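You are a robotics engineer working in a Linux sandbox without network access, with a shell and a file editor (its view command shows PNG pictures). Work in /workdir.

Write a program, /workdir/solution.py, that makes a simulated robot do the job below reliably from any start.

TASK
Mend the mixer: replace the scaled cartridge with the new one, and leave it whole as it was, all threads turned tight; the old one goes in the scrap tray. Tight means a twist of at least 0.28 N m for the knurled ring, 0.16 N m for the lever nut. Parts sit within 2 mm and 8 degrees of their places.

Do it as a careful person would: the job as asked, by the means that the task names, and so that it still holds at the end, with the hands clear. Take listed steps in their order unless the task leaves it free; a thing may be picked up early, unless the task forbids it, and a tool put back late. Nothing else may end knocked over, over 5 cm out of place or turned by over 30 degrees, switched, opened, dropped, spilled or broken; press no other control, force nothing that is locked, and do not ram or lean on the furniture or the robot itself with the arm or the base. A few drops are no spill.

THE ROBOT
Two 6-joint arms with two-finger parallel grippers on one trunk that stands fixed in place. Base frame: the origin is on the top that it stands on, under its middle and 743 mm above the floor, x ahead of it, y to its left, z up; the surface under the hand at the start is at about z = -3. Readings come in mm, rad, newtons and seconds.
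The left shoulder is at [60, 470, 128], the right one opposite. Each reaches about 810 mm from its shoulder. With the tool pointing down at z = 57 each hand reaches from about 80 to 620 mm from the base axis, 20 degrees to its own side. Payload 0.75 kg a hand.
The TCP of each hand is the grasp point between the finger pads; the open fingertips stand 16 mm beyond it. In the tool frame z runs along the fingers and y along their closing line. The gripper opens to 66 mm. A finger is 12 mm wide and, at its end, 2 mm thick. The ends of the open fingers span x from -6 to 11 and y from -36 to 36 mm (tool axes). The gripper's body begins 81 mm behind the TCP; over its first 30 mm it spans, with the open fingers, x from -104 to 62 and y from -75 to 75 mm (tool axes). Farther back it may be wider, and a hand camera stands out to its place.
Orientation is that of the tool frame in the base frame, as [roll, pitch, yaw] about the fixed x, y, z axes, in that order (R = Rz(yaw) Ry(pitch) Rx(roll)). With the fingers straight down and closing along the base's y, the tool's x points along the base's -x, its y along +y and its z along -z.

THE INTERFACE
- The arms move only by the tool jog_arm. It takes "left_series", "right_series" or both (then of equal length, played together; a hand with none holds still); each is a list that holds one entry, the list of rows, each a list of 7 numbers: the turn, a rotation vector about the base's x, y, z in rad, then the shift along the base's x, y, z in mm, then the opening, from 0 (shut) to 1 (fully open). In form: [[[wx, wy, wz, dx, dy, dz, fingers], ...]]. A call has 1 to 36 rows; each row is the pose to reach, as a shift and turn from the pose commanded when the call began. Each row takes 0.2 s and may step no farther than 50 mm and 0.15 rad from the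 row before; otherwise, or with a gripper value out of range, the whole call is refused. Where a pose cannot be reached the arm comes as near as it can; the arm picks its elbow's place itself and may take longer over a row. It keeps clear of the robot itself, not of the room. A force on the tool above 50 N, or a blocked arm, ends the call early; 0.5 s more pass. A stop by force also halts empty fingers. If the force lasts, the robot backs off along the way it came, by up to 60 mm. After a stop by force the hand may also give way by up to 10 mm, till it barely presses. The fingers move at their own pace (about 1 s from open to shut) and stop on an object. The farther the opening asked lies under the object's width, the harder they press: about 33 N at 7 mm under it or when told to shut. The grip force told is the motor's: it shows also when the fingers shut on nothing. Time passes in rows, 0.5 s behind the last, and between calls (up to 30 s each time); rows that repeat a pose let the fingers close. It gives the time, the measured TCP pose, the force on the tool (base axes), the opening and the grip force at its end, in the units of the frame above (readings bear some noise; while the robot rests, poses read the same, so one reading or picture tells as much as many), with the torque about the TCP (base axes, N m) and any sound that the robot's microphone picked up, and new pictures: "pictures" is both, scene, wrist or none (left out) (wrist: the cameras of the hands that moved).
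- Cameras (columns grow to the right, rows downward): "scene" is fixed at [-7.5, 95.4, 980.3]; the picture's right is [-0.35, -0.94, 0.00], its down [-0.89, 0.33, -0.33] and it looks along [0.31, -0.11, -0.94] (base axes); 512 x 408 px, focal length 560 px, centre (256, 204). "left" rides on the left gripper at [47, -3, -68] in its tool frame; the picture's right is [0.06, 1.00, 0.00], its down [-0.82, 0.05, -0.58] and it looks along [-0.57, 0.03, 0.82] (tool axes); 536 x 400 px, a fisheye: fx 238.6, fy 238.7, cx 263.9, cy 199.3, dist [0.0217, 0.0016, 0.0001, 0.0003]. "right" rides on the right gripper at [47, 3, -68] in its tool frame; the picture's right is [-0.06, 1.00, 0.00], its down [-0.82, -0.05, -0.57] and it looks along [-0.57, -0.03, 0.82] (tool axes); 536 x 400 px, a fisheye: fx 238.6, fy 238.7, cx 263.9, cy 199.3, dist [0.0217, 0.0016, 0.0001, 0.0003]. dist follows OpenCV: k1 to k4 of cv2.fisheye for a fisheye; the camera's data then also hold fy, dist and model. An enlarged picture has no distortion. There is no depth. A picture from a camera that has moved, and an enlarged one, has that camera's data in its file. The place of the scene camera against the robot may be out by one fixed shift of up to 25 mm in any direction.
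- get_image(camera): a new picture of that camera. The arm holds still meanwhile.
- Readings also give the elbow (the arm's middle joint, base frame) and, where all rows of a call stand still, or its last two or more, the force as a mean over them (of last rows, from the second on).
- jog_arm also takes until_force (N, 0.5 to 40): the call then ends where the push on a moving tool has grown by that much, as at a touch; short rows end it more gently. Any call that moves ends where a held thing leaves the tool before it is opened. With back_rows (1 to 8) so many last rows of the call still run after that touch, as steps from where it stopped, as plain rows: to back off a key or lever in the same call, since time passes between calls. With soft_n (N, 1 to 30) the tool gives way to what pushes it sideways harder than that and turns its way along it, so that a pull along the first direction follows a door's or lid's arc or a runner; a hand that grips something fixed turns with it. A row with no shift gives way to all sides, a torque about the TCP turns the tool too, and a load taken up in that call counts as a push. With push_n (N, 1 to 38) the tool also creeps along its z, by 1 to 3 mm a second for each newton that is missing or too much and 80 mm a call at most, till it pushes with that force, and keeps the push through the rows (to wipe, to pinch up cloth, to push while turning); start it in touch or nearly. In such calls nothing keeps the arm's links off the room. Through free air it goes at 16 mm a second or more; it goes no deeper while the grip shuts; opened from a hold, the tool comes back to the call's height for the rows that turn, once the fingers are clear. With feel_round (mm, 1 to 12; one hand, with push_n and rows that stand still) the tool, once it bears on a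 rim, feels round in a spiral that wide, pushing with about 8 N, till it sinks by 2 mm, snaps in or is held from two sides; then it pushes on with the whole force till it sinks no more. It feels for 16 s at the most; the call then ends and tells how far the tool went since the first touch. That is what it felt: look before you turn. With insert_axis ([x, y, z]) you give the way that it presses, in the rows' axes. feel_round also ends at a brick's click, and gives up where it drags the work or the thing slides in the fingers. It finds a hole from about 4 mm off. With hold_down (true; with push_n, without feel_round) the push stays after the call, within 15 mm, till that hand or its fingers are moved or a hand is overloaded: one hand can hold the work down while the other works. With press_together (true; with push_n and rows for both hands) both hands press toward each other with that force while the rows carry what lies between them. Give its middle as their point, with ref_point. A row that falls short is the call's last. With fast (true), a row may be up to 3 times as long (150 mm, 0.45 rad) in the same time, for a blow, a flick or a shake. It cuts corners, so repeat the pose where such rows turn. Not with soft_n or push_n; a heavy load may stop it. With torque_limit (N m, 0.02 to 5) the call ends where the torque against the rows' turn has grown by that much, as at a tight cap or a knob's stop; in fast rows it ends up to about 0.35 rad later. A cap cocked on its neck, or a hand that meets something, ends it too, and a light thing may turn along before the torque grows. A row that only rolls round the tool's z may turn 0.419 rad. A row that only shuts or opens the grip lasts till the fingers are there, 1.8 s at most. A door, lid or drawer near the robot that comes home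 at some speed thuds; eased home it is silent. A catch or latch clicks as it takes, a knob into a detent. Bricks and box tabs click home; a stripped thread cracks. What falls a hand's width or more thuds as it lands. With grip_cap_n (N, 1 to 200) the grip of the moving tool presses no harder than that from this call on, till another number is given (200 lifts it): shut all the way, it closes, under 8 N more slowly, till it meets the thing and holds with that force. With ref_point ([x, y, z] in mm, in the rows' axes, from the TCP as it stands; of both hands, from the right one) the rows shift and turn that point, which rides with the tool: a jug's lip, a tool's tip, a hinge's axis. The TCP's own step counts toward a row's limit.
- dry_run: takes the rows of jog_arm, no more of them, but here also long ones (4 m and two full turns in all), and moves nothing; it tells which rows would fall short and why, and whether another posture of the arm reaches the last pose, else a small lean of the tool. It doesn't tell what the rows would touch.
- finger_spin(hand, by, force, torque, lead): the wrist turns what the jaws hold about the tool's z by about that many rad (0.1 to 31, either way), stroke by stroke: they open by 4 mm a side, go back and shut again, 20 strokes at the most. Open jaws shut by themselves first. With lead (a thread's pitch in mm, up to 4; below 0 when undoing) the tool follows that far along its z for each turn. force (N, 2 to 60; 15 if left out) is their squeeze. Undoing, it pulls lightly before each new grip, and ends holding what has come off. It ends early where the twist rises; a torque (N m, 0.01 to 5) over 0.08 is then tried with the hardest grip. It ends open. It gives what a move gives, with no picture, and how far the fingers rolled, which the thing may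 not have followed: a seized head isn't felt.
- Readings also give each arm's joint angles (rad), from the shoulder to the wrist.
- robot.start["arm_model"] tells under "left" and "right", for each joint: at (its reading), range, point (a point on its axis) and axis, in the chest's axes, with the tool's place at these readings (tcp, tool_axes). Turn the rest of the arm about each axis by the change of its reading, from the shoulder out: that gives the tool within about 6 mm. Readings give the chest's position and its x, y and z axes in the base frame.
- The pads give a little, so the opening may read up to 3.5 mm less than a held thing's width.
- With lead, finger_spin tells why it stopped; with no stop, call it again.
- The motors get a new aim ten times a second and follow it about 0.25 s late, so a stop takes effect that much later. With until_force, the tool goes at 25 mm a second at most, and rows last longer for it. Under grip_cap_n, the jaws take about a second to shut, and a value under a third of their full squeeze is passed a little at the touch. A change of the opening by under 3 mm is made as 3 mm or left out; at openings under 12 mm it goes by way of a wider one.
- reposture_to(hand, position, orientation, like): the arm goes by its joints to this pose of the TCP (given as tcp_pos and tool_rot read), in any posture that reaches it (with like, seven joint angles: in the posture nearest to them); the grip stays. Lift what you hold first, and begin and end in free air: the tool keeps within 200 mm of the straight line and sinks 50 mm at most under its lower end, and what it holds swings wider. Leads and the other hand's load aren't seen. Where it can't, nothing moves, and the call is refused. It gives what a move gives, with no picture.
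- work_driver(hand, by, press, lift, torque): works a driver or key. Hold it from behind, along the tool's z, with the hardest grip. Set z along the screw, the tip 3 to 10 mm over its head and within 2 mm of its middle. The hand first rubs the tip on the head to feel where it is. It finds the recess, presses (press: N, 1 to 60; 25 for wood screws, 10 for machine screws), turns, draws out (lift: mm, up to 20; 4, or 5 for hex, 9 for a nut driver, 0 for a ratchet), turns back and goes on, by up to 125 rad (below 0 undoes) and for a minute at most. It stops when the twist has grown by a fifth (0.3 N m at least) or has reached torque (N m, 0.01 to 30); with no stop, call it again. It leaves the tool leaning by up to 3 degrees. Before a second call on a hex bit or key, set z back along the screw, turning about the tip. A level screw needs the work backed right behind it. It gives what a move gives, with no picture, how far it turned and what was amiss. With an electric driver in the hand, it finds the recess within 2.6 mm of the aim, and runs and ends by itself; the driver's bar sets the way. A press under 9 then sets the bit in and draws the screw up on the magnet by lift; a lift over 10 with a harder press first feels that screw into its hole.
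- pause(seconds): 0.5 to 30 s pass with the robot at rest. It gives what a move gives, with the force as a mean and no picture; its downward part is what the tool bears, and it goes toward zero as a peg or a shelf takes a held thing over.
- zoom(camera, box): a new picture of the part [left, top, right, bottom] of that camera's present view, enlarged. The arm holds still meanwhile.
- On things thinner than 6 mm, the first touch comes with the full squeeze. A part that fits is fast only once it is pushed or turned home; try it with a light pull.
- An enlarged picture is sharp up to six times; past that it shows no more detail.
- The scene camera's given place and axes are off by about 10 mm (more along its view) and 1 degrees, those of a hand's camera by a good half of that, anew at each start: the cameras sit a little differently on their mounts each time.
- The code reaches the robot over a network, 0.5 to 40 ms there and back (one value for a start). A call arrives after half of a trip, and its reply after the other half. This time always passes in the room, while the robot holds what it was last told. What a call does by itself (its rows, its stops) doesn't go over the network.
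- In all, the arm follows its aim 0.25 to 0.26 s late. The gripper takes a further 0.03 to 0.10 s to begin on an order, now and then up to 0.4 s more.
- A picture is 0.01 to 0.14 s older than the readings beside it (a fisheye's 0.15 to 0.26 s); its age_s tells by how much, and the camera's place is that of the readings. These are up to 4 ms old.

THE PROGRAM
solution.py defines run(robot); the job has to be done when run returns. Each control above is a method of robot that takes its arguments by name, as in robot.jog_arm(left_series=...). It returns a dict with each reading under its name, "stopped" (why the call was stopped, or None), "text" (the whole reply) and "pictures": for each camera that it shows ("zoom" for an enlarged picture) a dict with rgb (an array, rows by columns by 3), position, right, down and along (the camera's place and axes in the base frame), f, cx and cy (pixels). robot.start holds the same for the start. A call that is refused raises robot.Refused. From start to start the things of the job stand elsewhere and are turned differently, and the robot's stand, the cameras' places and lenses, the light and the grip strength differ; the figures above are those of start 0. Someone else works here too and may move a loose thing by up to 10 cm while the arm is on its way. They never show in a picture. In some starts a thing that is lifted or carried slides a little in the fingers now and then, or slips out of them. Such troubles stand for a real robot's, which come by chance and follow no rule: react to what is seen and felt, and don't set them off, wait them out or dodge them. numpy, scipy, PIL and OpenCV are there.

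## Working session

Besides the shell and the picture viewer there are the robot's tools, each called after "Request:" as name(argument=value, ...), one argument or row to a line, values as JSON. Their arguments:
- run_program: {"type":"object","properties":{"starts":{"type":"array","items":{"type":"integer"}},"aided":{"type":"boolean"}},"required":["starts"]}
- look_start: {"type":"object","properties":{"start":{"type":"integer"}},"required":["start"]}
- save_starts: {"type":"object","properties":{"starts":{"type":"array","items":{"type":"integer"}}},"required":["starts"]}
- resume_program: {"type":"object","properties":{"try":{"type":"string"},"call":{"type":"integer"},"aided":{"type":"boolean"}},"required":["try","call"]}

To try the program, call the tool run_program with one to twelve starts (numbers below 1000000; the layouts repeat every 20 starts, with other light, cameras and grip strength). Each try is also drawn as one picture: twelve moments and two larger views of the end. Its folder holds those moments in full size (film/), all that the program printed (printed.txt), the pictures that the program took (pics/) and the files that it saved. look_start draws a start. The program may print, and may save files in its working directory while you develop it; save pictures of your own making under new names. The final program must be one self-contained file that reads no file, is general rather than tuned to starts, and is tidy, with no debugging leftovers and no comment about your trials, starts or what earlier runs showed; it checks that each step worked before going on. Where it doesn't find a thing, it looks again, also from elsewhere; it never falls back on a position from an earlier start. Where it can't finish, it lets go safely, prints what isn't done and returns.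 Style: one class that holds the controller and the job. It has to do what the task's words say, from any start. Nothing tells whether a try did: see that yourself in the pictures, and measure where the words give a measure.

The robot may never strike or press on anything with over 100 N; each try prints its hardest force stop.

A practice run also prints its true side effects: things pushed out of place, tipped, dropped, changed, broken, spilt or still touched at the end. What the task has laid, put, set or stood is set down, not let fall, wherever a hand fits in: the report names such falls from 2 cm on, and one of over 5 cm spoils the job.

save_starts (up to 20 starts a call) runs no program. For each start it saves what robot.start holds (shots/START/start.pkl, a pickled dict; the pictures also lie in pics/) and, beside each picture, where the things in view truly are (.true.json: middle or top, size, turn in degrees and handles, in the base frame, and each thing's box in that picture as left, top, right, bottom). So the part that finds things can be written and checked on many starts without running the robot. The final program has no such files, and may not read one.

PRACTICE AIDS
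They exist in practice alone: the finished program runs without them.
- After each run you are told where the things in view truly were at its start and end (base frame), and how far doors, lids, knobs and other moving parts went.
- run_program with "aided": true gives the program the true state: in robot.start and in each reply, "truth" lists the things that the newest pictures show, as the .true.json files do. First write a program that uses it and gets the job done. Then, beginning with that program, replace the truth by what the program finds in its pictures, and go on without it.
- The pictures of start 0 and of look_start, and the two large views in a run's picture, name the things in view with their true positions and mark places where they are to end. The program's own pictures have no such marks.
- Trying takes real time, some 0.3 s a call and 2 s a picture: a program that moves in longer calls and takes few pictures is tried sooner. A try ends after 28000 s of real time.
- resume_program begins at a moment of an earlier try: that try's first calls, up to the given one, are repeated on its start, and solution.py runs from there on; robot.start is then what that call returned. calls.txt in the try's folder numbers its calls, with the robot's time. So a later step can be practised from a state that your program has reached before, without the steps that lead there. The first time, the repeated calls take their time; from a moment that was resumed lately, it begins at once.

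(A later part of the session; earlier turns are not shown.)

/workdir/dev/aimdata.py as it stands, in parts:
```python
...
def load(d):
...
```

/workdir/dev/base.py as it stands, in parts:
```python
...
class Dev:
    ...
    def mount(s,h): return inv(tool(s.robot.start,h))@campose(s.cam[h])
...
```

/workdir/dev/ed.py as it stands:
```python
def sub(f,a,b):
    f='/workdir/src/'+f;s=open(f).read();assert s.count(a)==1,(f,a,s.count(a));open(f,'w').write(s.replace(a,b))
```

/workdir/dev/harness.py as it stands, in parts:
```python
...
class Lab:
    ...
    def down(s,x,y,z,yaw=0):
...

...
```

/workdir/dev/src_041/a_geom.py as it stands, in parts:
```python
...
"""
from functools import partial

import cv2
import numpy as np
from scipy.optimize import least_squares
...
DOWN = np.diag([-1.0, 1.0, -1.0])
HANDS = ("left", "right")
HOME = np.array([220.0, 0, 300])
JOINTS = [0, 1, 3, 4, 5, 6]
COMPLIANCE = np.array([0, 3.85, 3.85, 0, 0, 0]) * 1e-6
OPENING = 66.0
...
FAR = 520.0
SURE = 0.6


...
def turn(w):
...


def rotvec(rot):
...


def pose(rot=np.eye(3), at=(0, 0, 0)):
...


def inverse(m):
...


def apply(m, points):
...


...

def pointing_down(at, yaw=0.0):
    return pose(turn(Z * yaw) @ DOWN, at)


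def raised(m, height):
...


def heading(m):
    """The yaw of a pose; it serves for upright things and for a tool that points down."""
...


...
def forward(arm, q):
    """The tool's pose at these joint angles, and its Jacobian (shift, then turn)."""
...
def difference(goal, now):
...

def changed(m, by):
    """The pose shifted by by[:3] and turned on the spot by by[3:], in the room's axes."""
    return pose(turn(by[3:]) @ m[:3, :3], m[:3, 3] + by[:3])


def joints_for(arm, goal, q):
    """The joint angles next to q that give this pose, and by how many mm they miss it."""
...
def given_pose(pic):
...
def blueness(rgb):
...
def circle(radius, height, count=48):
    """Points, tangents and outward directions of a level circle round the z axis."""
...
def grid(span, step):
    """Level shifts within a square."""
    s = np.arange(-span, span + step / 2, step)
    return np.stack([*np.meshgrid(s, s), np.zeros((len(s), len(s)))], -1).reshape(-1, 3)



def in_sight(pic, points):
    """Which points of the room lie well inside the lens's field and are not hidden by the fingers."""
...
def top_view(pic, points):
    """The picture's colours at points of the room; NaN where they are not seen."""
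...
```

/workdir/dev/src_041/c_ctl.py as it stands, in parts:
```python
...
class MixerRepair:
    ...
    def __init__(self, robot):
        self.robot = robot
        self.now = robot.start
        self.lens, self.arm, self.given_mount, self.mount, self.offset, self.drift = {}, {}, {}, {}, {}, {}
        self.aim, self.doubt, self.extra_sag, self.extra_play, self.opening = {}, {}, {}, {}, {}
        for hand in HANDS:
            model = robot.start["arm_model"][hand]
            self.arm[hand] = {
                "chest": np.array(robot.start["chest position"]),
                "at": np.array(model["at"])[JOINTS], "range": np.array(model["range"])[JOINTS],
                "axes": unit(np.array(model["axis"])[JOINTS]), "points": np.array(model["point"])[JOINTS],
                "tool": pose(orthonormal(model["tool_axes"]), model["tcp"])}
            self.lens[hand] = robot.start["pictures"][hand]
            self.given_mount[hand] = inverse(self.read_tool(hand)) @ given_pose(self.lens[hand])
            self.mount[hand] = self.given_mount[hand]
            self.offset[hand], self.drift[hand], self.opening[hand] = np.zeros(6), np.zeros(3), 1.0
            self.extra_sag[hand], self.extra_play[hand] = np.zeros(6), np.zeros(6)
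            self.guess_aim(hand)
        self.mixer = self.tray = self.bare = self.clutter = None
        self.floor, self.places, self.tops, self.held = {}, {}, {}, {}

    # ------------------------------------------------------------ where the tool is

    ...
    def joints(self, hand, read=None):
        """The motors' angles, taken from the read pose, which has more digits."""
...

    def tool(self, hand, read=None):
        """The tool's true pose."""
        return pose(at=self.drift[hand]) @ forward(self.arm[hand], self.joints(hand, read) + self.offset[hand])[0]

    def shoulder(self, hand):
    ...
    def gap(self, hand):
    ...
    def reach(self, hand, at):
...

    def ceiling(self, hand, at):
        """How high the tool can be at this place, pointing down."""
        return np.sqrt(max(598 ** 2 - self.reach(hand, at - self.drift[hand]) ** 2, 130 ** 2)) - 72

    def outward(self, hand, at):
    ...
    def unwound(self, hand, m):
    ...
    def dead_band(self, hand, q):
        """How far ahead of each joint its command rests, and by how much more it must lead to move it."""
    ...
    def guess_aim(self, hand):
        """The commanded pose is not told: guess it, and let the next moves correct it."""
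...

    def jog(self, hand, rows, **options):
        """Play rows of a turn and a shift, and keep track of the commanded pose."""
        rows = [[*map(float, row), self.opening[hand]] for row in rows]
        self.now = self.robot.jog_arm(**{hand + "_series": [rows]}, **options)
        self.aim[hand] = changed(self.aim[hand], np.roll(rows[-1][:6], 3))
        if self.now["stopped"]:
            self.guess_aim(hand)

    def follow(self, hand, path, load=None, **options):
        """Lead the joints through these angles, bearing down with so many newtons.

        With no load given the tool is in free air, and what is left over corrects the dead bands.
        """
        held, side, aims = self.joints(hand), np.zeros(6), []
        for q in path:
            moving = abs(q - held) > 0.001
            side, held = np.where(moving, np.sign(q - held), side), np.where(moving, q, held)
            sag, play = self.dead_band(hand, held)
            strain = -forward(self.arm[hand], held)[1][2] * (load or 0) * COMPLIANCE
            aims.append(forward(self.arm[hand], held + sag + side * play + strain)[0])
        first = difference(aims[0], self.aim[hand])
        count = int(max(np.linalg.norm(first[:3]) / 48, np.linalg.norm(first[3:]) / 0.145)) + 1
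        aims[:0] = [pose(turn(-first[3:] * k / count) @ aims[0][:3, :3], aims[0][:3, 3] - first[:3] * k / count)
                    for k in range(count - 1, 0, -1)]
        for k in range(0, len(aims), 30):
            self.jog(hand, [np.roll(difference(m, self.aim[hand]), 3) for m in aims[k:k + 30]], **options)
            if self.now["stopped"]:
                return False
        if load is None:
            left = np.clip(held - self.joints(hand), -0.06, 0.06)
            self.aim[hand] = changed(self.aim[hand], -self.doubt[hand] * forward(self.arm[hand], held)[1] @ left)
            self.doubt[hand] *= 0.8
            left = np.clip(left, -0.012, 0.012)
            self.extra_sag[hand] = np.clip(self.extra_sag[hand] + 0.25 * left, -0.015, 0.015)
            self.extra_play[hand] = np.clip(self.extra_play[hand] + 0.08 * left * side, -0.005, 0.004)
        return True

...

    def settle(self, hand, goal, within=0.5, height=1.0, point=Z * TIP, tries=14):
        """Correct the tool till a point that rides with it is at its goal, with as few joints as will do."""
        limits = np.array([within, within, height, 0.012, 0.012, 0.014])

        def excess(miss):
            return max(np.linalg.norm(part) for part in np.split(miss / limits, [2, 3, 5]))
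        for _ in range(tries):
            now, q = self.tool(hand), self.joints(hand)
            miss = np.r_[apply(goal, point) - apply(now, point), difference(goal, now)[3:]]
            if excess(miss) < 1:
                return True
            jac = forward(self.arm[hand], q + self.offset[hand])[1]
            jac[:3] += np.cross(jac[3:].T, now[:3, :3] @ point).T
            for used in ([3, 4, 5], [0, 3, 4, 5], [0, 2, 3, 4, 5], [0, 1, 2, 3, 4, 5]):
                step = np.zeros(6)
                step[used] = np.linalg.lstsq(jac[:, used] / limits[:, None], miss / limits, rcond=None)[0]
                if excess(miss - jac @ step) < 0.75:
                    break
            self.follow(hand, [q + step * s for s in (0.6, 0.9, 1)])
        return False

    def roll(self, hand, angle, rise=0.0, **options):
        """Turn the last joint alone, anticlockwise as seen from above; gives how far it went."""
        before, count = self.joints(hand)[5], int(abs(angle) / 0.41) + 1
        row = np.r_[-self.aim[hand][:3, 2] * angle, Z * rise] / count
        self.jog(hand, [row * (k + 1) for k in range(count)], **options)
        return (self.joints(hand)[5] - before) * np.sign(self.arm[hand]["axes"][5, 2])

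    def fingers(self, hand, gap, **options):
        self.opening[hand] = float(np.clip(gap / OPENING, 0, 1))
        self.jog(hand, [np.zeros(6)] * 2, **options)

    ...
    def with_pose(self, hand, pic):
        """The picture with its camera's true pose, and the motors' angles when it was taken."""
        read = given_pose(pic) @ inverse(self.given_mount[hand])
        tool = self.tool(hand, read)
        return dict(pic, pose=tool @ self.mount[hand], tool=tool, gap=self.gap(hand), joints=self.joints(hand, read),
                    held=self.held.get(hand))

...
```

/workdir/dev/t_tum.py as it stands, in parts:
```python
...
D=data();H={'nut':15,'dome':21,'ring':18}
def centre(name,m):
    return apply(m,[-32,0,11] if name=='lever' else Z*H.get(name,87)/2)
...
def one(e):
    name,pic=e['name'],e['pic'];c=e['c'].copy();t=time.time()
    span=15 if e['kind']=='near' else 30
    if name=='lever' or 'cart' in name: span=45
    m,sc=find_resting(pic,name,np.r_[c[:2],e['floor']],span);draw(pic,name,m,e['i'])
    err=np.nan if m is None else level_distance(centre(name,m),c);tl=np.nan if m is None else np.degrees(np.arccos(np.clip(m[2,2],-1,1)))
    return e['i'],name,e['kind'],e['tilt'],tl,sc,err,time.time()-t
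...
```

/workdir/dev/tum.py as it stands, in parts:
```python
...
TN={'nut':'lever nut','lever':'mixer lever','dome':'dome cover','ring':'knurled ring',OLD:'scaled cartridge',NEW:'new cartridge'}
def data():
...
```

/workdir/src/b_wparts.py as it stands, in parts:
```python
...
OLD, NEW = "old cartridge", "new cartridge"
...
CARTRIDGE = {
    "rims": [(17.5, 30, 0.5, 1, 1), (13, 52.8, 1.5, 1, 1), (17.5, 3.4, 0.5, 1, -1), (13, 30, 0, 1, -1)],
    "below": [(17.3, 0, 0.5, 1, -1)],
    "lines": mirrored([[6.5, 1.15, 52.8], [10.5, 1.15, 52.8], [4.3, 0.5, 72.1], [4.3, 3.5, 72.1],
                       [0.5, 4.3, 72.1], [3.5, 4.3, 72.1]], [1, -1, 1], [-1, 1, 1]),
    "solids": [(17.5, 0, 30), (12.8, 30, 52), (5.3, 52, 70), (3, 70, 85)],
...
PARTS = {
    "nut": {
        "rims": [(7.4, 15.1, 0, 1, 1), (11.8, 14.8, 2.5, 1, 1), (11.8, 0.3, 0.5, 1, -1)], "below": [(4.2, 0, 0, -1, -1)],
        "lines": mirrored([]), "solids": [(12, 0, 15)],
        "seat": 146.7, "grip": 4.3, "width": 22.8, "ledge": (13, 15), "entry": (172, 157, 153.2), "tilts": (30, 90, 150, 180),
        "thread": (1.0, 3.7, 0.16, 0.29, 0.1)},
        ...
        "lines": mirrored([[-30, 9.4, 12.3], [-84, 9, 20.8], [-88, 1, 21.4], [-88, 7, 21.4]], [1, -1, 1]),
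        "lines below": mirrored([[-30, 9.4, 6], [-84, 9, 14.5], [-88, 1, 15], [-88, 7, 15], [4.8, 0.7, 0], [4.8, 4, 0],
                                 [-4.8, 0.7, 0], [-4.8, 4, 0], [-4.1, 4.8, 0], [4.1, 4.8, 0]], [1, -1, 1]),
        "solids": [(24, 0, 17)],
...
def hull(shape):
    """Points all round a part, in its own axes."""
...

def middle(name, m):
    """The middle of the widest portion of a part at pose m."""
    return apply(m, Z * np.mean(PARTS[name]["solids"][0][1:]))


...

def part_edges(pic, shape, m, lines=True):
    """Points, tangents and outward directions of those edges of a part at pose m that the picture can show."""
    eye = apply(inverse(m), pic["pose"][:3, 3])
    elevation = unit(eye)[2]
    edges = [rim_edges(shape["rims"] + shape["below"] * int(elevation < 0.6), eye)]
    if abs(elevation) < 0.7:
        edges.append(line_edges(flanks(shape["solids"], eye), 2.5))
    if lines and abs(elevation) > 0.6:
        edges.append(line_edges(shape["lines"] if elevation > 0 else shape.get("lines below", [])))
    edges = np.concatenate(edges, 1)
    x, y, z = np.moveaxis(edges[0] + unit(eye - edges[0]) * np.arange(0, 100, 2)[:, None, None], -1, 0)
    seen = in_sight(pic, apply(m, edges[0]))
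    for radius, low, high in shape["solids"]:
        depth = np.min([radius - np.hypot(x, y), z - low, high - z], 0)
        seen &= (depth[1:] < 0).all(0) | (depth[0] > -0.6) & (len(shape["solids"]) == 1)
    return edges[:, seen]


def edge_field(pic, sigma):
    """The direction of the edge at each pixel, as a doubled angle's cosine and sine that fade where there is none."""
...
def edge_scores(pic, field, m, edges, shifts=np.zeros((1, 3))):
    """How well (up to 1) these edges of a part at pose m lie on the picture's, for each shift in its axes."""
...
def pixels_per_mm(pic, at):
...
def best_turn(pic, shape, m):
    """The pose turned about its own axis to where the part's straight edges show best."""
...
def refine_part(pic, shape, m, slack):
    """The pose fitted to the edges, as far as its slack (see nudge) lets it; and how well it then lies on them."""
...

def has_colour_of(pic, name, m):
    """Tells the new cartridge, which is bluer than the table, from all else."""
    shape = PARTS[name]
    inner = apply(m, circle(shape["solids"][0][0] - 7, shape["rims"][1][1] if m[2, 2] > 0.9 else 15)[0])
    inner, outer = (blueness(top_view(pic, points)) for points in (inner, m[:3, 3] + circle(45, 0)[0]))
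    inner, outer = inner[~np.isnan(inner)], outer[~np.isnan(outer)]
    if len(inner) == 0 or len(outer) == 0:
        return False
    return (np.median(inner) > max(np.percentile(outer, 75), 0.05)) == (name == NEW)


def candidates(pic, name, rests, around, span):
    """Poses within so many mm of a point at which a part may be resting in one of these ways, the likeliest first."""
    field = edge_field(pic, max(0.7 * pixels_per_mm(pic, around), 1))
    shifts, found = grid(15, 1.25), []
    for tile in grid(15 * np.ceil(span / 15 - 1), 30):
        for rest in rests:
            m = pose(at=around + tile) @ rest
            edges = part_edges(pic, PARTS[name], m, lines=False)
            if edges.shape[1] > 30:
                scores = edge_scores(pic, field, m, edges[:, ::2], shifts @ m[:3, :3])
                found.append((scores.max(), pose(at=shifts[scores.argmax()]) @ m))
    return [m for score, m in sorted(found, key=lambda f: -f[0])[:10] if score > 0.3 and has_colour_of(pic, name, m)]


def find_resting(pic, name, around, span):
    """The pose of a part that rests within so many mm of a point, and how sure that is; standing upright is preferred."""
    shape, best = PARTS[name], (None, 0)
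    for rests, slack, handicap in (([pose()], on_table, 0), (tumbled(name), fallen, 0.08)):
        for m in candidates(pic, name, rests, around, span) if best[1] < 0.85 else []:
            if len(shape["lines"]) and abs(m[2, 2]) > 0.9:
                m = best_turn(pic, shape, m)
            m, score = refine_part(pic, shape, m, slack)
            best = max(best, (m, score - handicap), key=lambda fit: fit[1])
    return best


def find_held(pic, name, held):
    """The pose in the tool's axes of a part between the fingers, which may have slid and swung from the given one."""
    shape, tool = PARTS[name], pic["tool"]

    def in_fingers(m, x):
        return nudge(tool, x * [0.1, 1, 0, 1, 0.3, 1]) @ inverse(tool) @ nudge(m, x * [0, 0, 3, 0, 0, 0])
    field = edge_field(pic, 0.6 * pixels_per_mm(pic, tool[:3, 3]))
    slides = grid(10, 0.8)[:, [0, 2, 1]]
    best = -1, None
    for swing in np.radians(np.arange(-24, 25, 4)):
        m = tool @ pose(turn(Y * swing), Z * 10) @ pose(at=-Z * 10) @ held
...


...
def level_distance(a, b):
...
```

```bash
cd /workdir && grep -h "reach" runs/040_start313/log.txt | head -3 | cut -c1-420; PYTHONPATH=dev python3 - <<'E'
from ed import sub
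f='b_wparts.py'
sub(f,'''[[-30, 9.4, 6], [-84, 9, 14.5], [-88, 1, 15], [-88, 7, 15], [4.8, 0.7, 0], [4.8, 4, 0],
                                 [-4.8, 0.7, 0], [-4.8, 4, 0], [-4.1, 4.8, 0], [4.1, 4.8, 0]]''','''[[-30, 9.8, 8.7], [-84, 9.1, 17.2], [-87.4, 1, 17.7], [-87.4, 7, 17.7], [5.1, 0.7, 0],
                                 [5.1, 4, 0], [-5.1, 0.7, 0], [-5.1, 4, 0], [-4.1, 5.1, 0], [4.1, 5.1, 0]]''')
s=open('src/'+f).read()
a=s.index('def middle(name, m):');b=s.index('def part_edges')
s=s[:a]+'''def centre(name, m):
    """The middle of the widest portion of a part at pose m."""
    return apply(m, Z * np.mean(PARTS[name]["solids"][0][1:]))


def lowest(name, m):
    return apply(m, hull(PARTS[name]))[:, 2].min()


def clearance(name):
    """How far above their grip on a standing part the fingers pass well over it."""
    return hull(PARTS[name])[:, 2].max() - PARTS[name]["grip"] + 18


def way_up(m):
    """1 for a part that stands, 0 for one on its side and -1 for one on its head."""
    return int(m[2, 2] > 0.7) - int(m[2, 2] < -0.7)


def tumbled(name, slant=True):
    """The poses in which a fallen part may rest above the origin, with or without those that need something to lean on."""
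    shape, poses = PARTS[name], []
    for tilt in shape["tilts"]:
        count = 1 if tilt == 180 else 8 if abs(tilt - 90) > 45 else 48 if shape is CARTRIDGE else 24
        for k in range(count if slant or tilt % 90 == 0 else 0):
            m = pose(turn(Z * 2 * np.pi * k / count) @ turn(Y * np.radians(tilt)))
            poses.append(pose(m[:3, :3], -np.r_[centre(name, m)[:2], apply(m, hull(shape)[:32])[:, 2].min()]))
    return poses


'''+s[b:]
a=s.index('def has_colour_of');b=s.index('def find_held')
s=s[:a]+'''def has_colour_of(pic, name, m):
    """Tells the new cartridge, which is bluer than the table, from the old one."""
    if PARTS[name] is not CARTRIDGE:
        return True
    inner = apply(m, circle(10.5, 52.8 if way_up(m) else 15)[0])
    inner, outer = (blueness(top_view(pic, points)) for points in (inner, m[:3, 3] + circle(45, 0)[0]))
    inner, outer = inner[~np.isnan(inner)], outer[~np.isnan(outer)]
    if len(inner) == 0 or len(outer) == 0:
        return False
    return (np.median(inner) > max(np.percentile(outer, 75), 0.05)) == (name == NEW)


def candidates(pic, name, rests, around, span):
    """Poses within so many mm of a point at which a part may be resting in one of these ways, the likeliest first."""
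    field = edge_field(pic, max(0.7 * pixels_per_mm(pic, around), 1))
    shifts, found = grid(15, 1.25), []
    for tile in grid(15 * np.ceil(span / 15 - 1), 30):
        for rest in rests:
            m = pose(at=around + tile) @ rest
            edges = part_edges(pic, PARTS[name], m, lines=False)
            if edges.shape[1] > 30:
                scores = edge_scores(pic, field, m, edges[:, ::2], shifts @ m[:3, :3])
                found.append((scores.max(), pose(at=shifts[scores.argmax()]) @ m))
    return (m for score, m in sorted(found, key=lambda f: -f[0]) if score > 0.3 and has_colour_of(pic, name, m))


def find_resting(pic, name, around, span):
    """How sure it is that a part rests within so many mm of a point, and its pose."""
    shape, fits = PARTS[name], [(0, None)]
    for rests, slack in (([pose()], on_table), (tumbled(name), fallen)):
        for m in islice(candidates(pic, name, rests, around, span), 10):
            if len(shape["lines"]) and way_up(m):
                m = best_turn(pic, shape, m)
            m, score = refine_part(pic, shape, m, slack)
            fits.append((score - 0.12 * (slack is fallen and way_up(m) > 0), m))
    return max(fits, key=itemgetter(0))


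'''+s[b:]
open('src/'+f,'w').write(s)
sub('a_geom.py','from functools import partial\n','from functools import partial\nfrom itertools import islice\nfrom operator import itemgetter\n')
E
./build.sh; cd dev; sed -i 's/m,sc=find_resting/sc,m=find_resting/; s/centre(name,m)/cen(name,m)/g' t_tum.py; time python3 t_tum.py
cat > t_wide.py <<'E'
from tum import *
from multiprocessing import Pool
from t_tum import cen
D=data()
def one(e):
    name,pic=e['name'],e['pic'];t=time.time();out=[]
    for rests in([pose()],tumbled(name,False)):
        done=[e['mixer'][:3,3]];r='-'
        for m in candidates(pic,name,rests,pic['tool'][:3,3]*[1,1,0]+Z*e['floor'],180):
            c=centre(name,m)
            if level_distance(done,c).min()>20:
                done.append(c)
                if level_distance(c,e['c'])<(45 if name=='lever' or 'cart' in name else 15): r=len(done)-1;break
                if len(done)>25: break
        out.append(r)
    return name,e['tilt'],out,time.time()-t,e['i']
if __name__=='__main__':
    cv2.setNumThreads(1);R=Pool(2).map(one,[e for e in D if e['kind']=='wide'],1)
    for name in TN: print(name,' '.join(f"{r[1]}:{r[2][0]}/{r[2][1]}" for r in sorted(R,key=lambda r:r[1]) if r[0]==name),max(r[3] for r in R if r[0]==name))
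E
time python3 t_wide.py
```

```text
nut 180 #1: 180/0.85/4  
nut 180 #13: 179/0.68/8  178/0.67/6  178/0.71/6  179/0.90/6  
nut   0 #28: 0/0.89/10  0/0.87/12  0/0.88/11  0/0.89/12  
nut 180 #48: nan/0.00/nan  nan/0.00/nan  174/0.71/8  180/0.75/7  
nut 180 #58: 160/0.63/3  178/0.69/1  176/0.70/1  176/0.79/1  
nut  90 #73: 89/0.83/1  90/0.73/3  90/0.63/2  90/0.82/2  
nut   0 #96: 0/0.81/2  0/0.85/2  0/0.85/2  0/0.87/2  
nut   0 #121: 0/0.90/1  0/0.91/1  0/0.89/2  0/0.88/2  
nut 180 #145: 179/0.71/1  178/0.65/0  179/0.64/1  179/0.72/0  
nut   0 #159: 0/0.85/0  0/0.85/0  
nut 180 #192: 171/0.67/2  177/0.69/3  177/0.72/3  178/0.88/2  
lever 177 #3: 178/0.95/3  177/0.92/5  179/0.86/5  178/0.93/4  
lever 177 #18: 178/0.95/3  178/0.92/3  179/0.82/4  172/0.87/4  
lever 177 #33: 177/0.92/5  177/0.88/7  178/0.82/6  178/0.88/7  
lever 177 #53: 174/0.91/3  178/0.91/2  178/0.92/3  173/0.90/4  
lever   0 #63: 0/0.88/2  0/0.84/1  0/0.89/1  0/0.95/0  
lever 177 #78: 176/0.89/1  177/0.92/2  179/0.90/2  175/0.87/3  
lever 177 #101: 178/0.85/2  178/0.88/2  0/0.77/3  175/0.87/1  
lever 177 #126: 180/0.89/1  177/0.89/1  178/0.90/1  176/0.91/1  
lever   0 #150: 0/0.83/1  0/0.90/0  0/0.92/1  
lever 177 #162: 172/0.93/2  177/0.92/1  179/0.87/1  176/0.89/1  
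lever 177 #167: 177/0.92/0  176/0.91/1  0/0.89/2  178/0.96/1  
lever 177 #197: 177/0.95/3  177/0.89/2  179/0.84/2  175/0.85/2  
dome 180 #23: 180/0.89/6  179/0.90/5  180/0.93/5  179/0.95/5  
dome 180 #38: 180/0.85/4  179/0.90/6  180/0.90/6  180/0.90/6  
dome   0 #83: 0/0.95/1  0/0.94/2  0/0.92/2  0/0.91/2  
dome 180 #106: 179/0.78/2  179/0.83/2  180/0.88/2  179/0.86/2  
dome 180 #131: 178/0.88/1  179/0.87/1  180/0.91/1  179/0.92/1  
dome 180 #154: 179/0.84/1  179/0.91/1  179/0.90/1  180/0.90/0  
dome   0 #172: 0/0.93/1  0/0.94/1  0/0.96/1  0/0.91/1  
dome   0 #202: 0/0.92/6  0/0.85/5  0/0.84/4  0/0.82/4  
ring 168 #8: 173/0.92/4  166/0.92/5  168/0.92/5  170/0.91/5  
ring   0 #43: 0/0.95/7  0/0.95/9  0/0.95/8  0/0.93/8  
ring 180 #68: 179/0.86/0  179/0.88/1  179/0.91/1  177/0.89/1  
ring 159 #88: 161/0.92/1  160/0.90/2  
ring 165 #111: 0/0.89/1  166/0.82/0  166/0.86/1  166/0.86/0  
ring 162 #136: 164/0.85/1  166/0.84/1  163/0.89/1  
ring   0 #177: 0/0.93/1  0/0.93/1  0/0.91/1  0/0.97/1  
old c  90 #116: 92/0.74/4  90/0.73/3  91/0.77/3  92/0.64/2  
old c   0 #140: 0/0.78/1  0/0.76/1  0/0.75/0  0/0.72/0  
old c  90 #182: 90/0.79/1  90/0.77/3  90/0.75/2  92/0.70/3  
new c  90 #91: 91/0.77/3  92/0.80/1  92/0.86/2  91/0.76/1  
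new c  90 #187: 89/0.74/1  88/0.69/1  92/0.71/0  89/0.73/0  
max time 7.1222004890441895
nut 0:1/2 0:1/2 0:1/2 0:1/1 90:1/1 180:1/1 180:1/1 180:-/- 180:1/2 180:1/1 180:1/1 6.951335191726685
lever 0:1/1 0:1/1 177:1/1 177:1/1 177:1/1 177:1/1 177:1/1 177:1/1 177:6/1 177:1/1 177:1/1 177:1/1 0.3792111873626709
dome 0:1/1 0:1/1 0:1/1 180:1/1 180:1/1 180:1/1 180:1/1 180:1/1 0.5727086067199707
ring 0:1/1 0:1/1 159:1/1 162:1/1 165:1/1 168:1/1 180:1/1 8.673357248306274
old cartridge 0:1/3 90:1/1 90:1/1 24.433563709259033
new cartridge 90:1/1 90:1/1 23.79181432723999
real	2m26.741s
user	4m36.743s
sys	0m14.341s

real	2m9.774s
user	4m15.462s
sys	0m0.655s
```

```bash
cd /workdir && python3 - <<'E'
import pickle,re
H=pickle.load(open('runs/040_start313/hist.pkl','rb'))
k=0
for n,name,a,r in H:
    if 'reach' in r['text']:
        print(n,r['stopped'],[l[:330] for l in r['text'].split('\n') if 'reach' in l]);k+=1
        if k>1: break
E
cd dev; python3 t_crop.py 47 48 49 50 51
```

```text
(no output)
```

View /workdir/m.png

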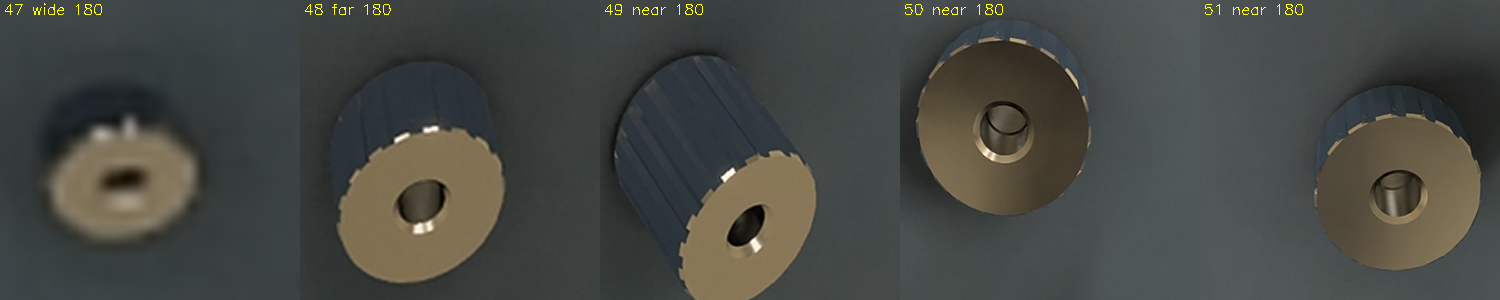

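```bash
cd /workdir && grep -rl "out of reach" runs/*/log.txt runs/*/calls.txt 2>/dev/null | head; grep -rh "out of reach" runs/04*/log.txt | head -2 | cut -c1-500; tail -30 runs/040_start313/log.txt | grep -v TRUTH | cut -c1-200 | head -24
```

```text
runs/041_start502/log.txt
runs/041_start503/log.txt
runs/041_start518/log.txt
  [221] jog_arm {} stopped: None | left hand out of reach, approached as far as the arm can: row 23 (row 23: joint 5 at its end (1 is at the shoulder); short by 2.0 mm and 0.07 rad)
  [225] jog_arm {} stopped: None | left hand out of reach, approached as far as the arm can: row 1 (row 1: joint 5 at its end (1 is at the shoulder); short by 12.0 mm and 0.07 rad)
  [862] settle took 14 False tip [  0.3   0.2 148.8] tilt [0.7 0.4] yaw -0.1 gap 30.4 grip 0.0 F [1.0, -1.0, 2.4] Tz -0.01 sag [ -3.1  -5.7  15.   -2.5 -15.    3.5] play [1.9 4.  4.  3.4 4.  3.1]
  [877] settle took 14 False tip [ -1.    1.7 136.2] tilt [0.8 0.4] yaw 0.0 gap 30.4 grip 0.0 F [0.2, -0.3, 0.1] Tz 0.03 sag [ -3.3  -8.2  15.   -2.9 -15.    1. ] play [1.2 3.4 4.  3.2 4.  0.9]
  [884] press left [223.4 143.8 126.9]@-2 3.00 -> 24.35 tip [  0.4   2.3 134.9] tilt [0.7 0.2] yaw 0.0 gap 30.4 grip 0.1 F [-0.3, 1.3, 1.6] Tz -0.01
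 [886] feel_foot ring -> 116.95 
 [897] grip left ring [223.4 143.8 117.3]@-2 -> False tip [  0.7   0.3 128.9] tilt [-0.   0.3] yaw 79.6 gap 54.9 grip 0.2 F [-0.7, 0.5, -2.3] Tz -0.01
Traceback (most recent call last):
  File "/workdir/dev/drive.py", line 69, in drive
    log('#',k,what);step();job.done=k+1;checkpoint(job,str(k))
                    ~~~~^^
  File "/workdir/dev/mixer.py", line 1443, in fit
    tight = self.screw_on(name, entered)
  File "/workdir/dev/drive.py", line 18, in g
    try: r=f(self,*a,**k)
           ~^^^^^^^^^^^^^
  File "/workdir/dev/mixer.py", line 1340, in screw_on
    self.grip_on_mixer(name, self.feel_foot(name), start)
    ~~~~~~~~~~~~~~~~~~^^^^^^^^^^^^^^^^^^^^^^^^^^^^^^^^^^^
  File "/workdir/dev/mixer.py", line 1254, in grip_on_mixer
    raise Unfinished(f"the {name} could not be gripped on the mixer")
mixer.Unfinished: the ring could not be gripped on the mixer

== checkpoint fail call 898 t 1201.1
real 1203
```

```bash
cd /workdir && PYTHONPATH=dev python3 - <<'E'
from ed import sub
def cut(f,a,b,new):
    s=open('src/'+f).read();i=s.index(a);j=s.index(b,i);open('src/'+f,'w').write(s[:i]+new+s[j:])
open('dev/ed.py','a').write('''
def cut(f,a,b,new):
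    f='/workdir/src/'+f;s=open(f).read();i=s.index(a);j=s.index(b,i);open(f,'w').write(s[:i]+new+s[j:])
''')
f='a_geom.py'
sub(f,'''def pointing_down(at, yaw=0.0):
    return pose(turn(Z * yaw) @ DOWN, at)
''','''def pointing_down(at, yaw=0.0, lean=0.0):
    """A pose of the tool; a lean below 0 tips it towards its camera's side."""
    return pose(turn(Z * yaw) @ DOWN @ turn(Y * lean), at)


def leans(m):
    return m[2, 2] > -0.98


def unleaned(m):
    return pointing_down(m[:3, 3], heading(m)) if leans(m) else m
''')
sub(f,'''HOME = np.array([220.0, 0, 300])
''','''HOME = np.array([220.0, 0, 300])
MEETING = np.array([230.0, 0, 320])
''')
sub(f,'''SURE = 0.6
''','''HIGH = 230.0
SURE, CERTAIN = 0.6, 0.72
''')
sub(f,'''.reshape(-1, 3)



def in_sight''','''.reshape(-1, 3)


def in_sight''')
f='c_ctl.py'
sub(f,'''    def tool(self, hand, read=None):
        """The tool's true pose."""
        return pose(at=self.drift[hand]) @ forward(self.arm[hand], self.joints(hand, read) + self.offset[hand])[0]
''','''    def tool(self, hand, q=None):
        """The tool's true pose, now or at these angles of the motors."""
        q = self.joints(hand) if q is None else q
        return pose(at=self.drift[hand]) @ forward(self.arm[hand], q + self.offset[hand])[0]
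''')
sub(f,'''        read = given_pose(pic) @ inverse(self.given_mount[hand])
        tool = self.tool(hand, read)
        return dict(pic, pose=tool @ self.mount[hand], tool=tool, gap=self.gap(hand), joints=self.joints(hand, read),
                    held=self.held.get(hand))''','''        q = self.joints(hand, given_pose(pic) @ inverse(self.given_mount[hand]))
        tool = self.tool(hand, q)
        return dict(pic, pose=tool @ self.mount[hand], tool=tool, gap=self.gap(hand), joints=q, held=self.held.get(hand))''')
sub(f,'''    def ceiling(self, hand, at):
        """How high the tool can be at this place, pointing down."""
        return np.sqrt(max(598 ** 2 - self.reach(hand, at - self.drift[hand]) ** 2, 130 ** 2)) - 72
''','''    def within_reach(self, hand, m):
        """The pose, lowered as far as the arm's length makes it necessary."""
        wrist = apply(m, -200 * Z) - self.drift[hand] - self.arm[hand]["chest"]
        return raised(m, min(np.sqrt(max(598 ** 2 - self.reach(hand, wrist) ** 2, 130 ** 2)) - wrist[2], 0))
''')
sub(f,'''        if self.now["stopped"]:
            self.guess_aim(hand)''','''        if self.now["stopped"] or "out of reach" in self.now["text"]:
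            self.guess_aim(hand)''')
cut(f,'        held, side, aims = self.joints(hand)','    def settle(','''        held, side, aims = self.joints(hand), np.zeros(6), [self.aim[hand]]
        for q in path:
            moving = abs(q - held) > 0.001
            side, held = np.where(moving, np.sign(q - held), side), np.where(moving, q, held)
            sag, play = self.dead_band(hand, held)
            strain = -forward(self.arm[hand], held)[1][2] * (load or 0) * COMPLIANCE
            step = difference(forward(self.arm[hand], held + sag + side * play + strain)[0], aims[-1])
            count = int(max(np.linalg.norm(step[:3]) / 48, np.linalg.norm(step[3:]) / 0.145)) + 1
            aims += [changed(aims[-1], step * (k + 1) / count) for k in range(count)]
        for k in range(1, len(aims), 30):
            self.jog(hand, [np.roll(difference(m, self.aim[hand]), 3) for m in aims[k:k + 30]])
            if self.now["stopped"] or "out of reach" in self.now["text"]:
                return
        if load is None:
            left = np.clip(held - self.joints(hand), -0.06, 0.06)
            self.aim[hand] = changed(self.aim[hand], -self.doubt[hand] * forward(self.arm[hand], held)[1] @ left)
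            left = np.clip(left, -0.012, 0.012)
            self.extra_sag[hand] = np.clip(self.extra_sag[hand] + 0.25 * left, -0.015, 0.015)
            self.extra_play[hand] = np.clip(self.extra_play[hand] + 0.08 * left * side, -0.005, 0.004)
            self.doubt[hand] = max(0.8 * self.doubt[hand], 0.4 * (abs(self.extra_sag[hand]).max() > 0.014))

    def path(self, hand, q, goal, speed=28.0):
        """The motors' angles on the straight way from these to a true pose, by so many mm a row at the most."""
        start, offset = self.tool(hand, q), self.offset[hand]
        arm = dict(self.arm[hand], range=self.arm[hand]["range"] + offset[:, None] + [0.05, -0.05])
        roll = self.unwound(hand, goal) - self.unwound(hand, start)
        lean = rotvec(turn(-Z * roll) @ goal[:3, :3] @ start[:3, :3].T)
        shift = goal[:3, 3] - start[:3, 3]
        count = 3 + int(1.3 * max(np.linalg.norm(shift) / speed, (abs(roll) + np.linalg.norm(lean)) / 0.11))
        share, path = np.linspace(0, 1, count + 1)[1:], [q]
        for s in share - 0.25 * np.sin(2 * np.pi * share) / (2 * np.pi):
            m = self.within_reach(hand, pose(turn(Z * roll * s) @ turn(lean * s) @ start[:3, :3], start[:3, 3] + shift * s))
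            path.append(joints_for(arm, pose(at=-self.drift[hand]) @ m, path[-1] + offset)[0] - offset)
        return path[1:]

    def move(self, hand, goal, speed=28.0, load=None):
        self.follow(hand, self.path(hand, self.joints(hand), goal, speed), load)

    def can_lean(self, hand, m):
        """Whether the arm gets into this pose from above without straightening its wrist or meeting a joint's end."""
        over, path = raised(m, HIGH - m[2, 3]), [self.joints(hand)]
        for goal in (unleaned(over), over, m):
            path += self.path(hand, path[-1], goal)
        return np.min(path, 0)[4] > 0.4 and close(m, self.tool(hand, path[-1]))

''')
sub('a_geom.py','''def changed(m, by):''','''def close(a, b):
    return abs(difference(a, b) / [4, 4, 4, 0.04, 0.04, 0.04]).max() < 1


def changed(m, by):''')
sub(f,'''    def follow(self, hand, path, load=None, **options):''','''    def follow(self, hand, path, load=None):''')
sub(f,'''    def jog(self, hand, rows, **options):
        """Play rows of a turn and a shift, and keep track of the commanded pose."""''','''    def jog(self, hand, rows):
        """Play rows of a turn and a shift, and keep track of the commanded pose; tells whether all of them ran."""''')
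sub(f,'''{hand + "_series": [rows]}, **options)''','''{hand + "_series": [rows]})''')
sub(f,'''            self.guess_aim(hand)

    def follow''','''            self.guess_aim(hand)
            return False
        return True

    def follow''')
sub(f,'''            self.jog(hand, [np.roll(difference(m, self.aim[hand]), 3) for m in aims[k:k + 30]])
            if self.now["stopped"] or "out of reach" in self.now["text"]:
                return''','''            if not self.jog(hand, [np.roll(difference(m, self.aim[hand]), 3) for m in aims[k:k + 30]]):
                return''')
sub(f,'def roll(self, hand, angle, rise=0.0, **options):','def roll(self, hand, angle, rise=0.0):')
sub(f,'for k in range(count)], **options)','for k in range(count)])')
sub(f,'def fingers(self, hand, gap, **options):','def fingers(self, hand, gap):')
sub(f,'[np.zeros(6)] * 2, **options)','[np.zeros(6)] * 2)')
E
grep -n "options\|ceiling\|= self.roll\|if self.move\|if self.settle\|not self.move" src/*.py
```

```text
src/d_job.py:96:            over = raised(m, min(height, self.ceiling(hand, m[:3, 3])) - m[2, 3])
```

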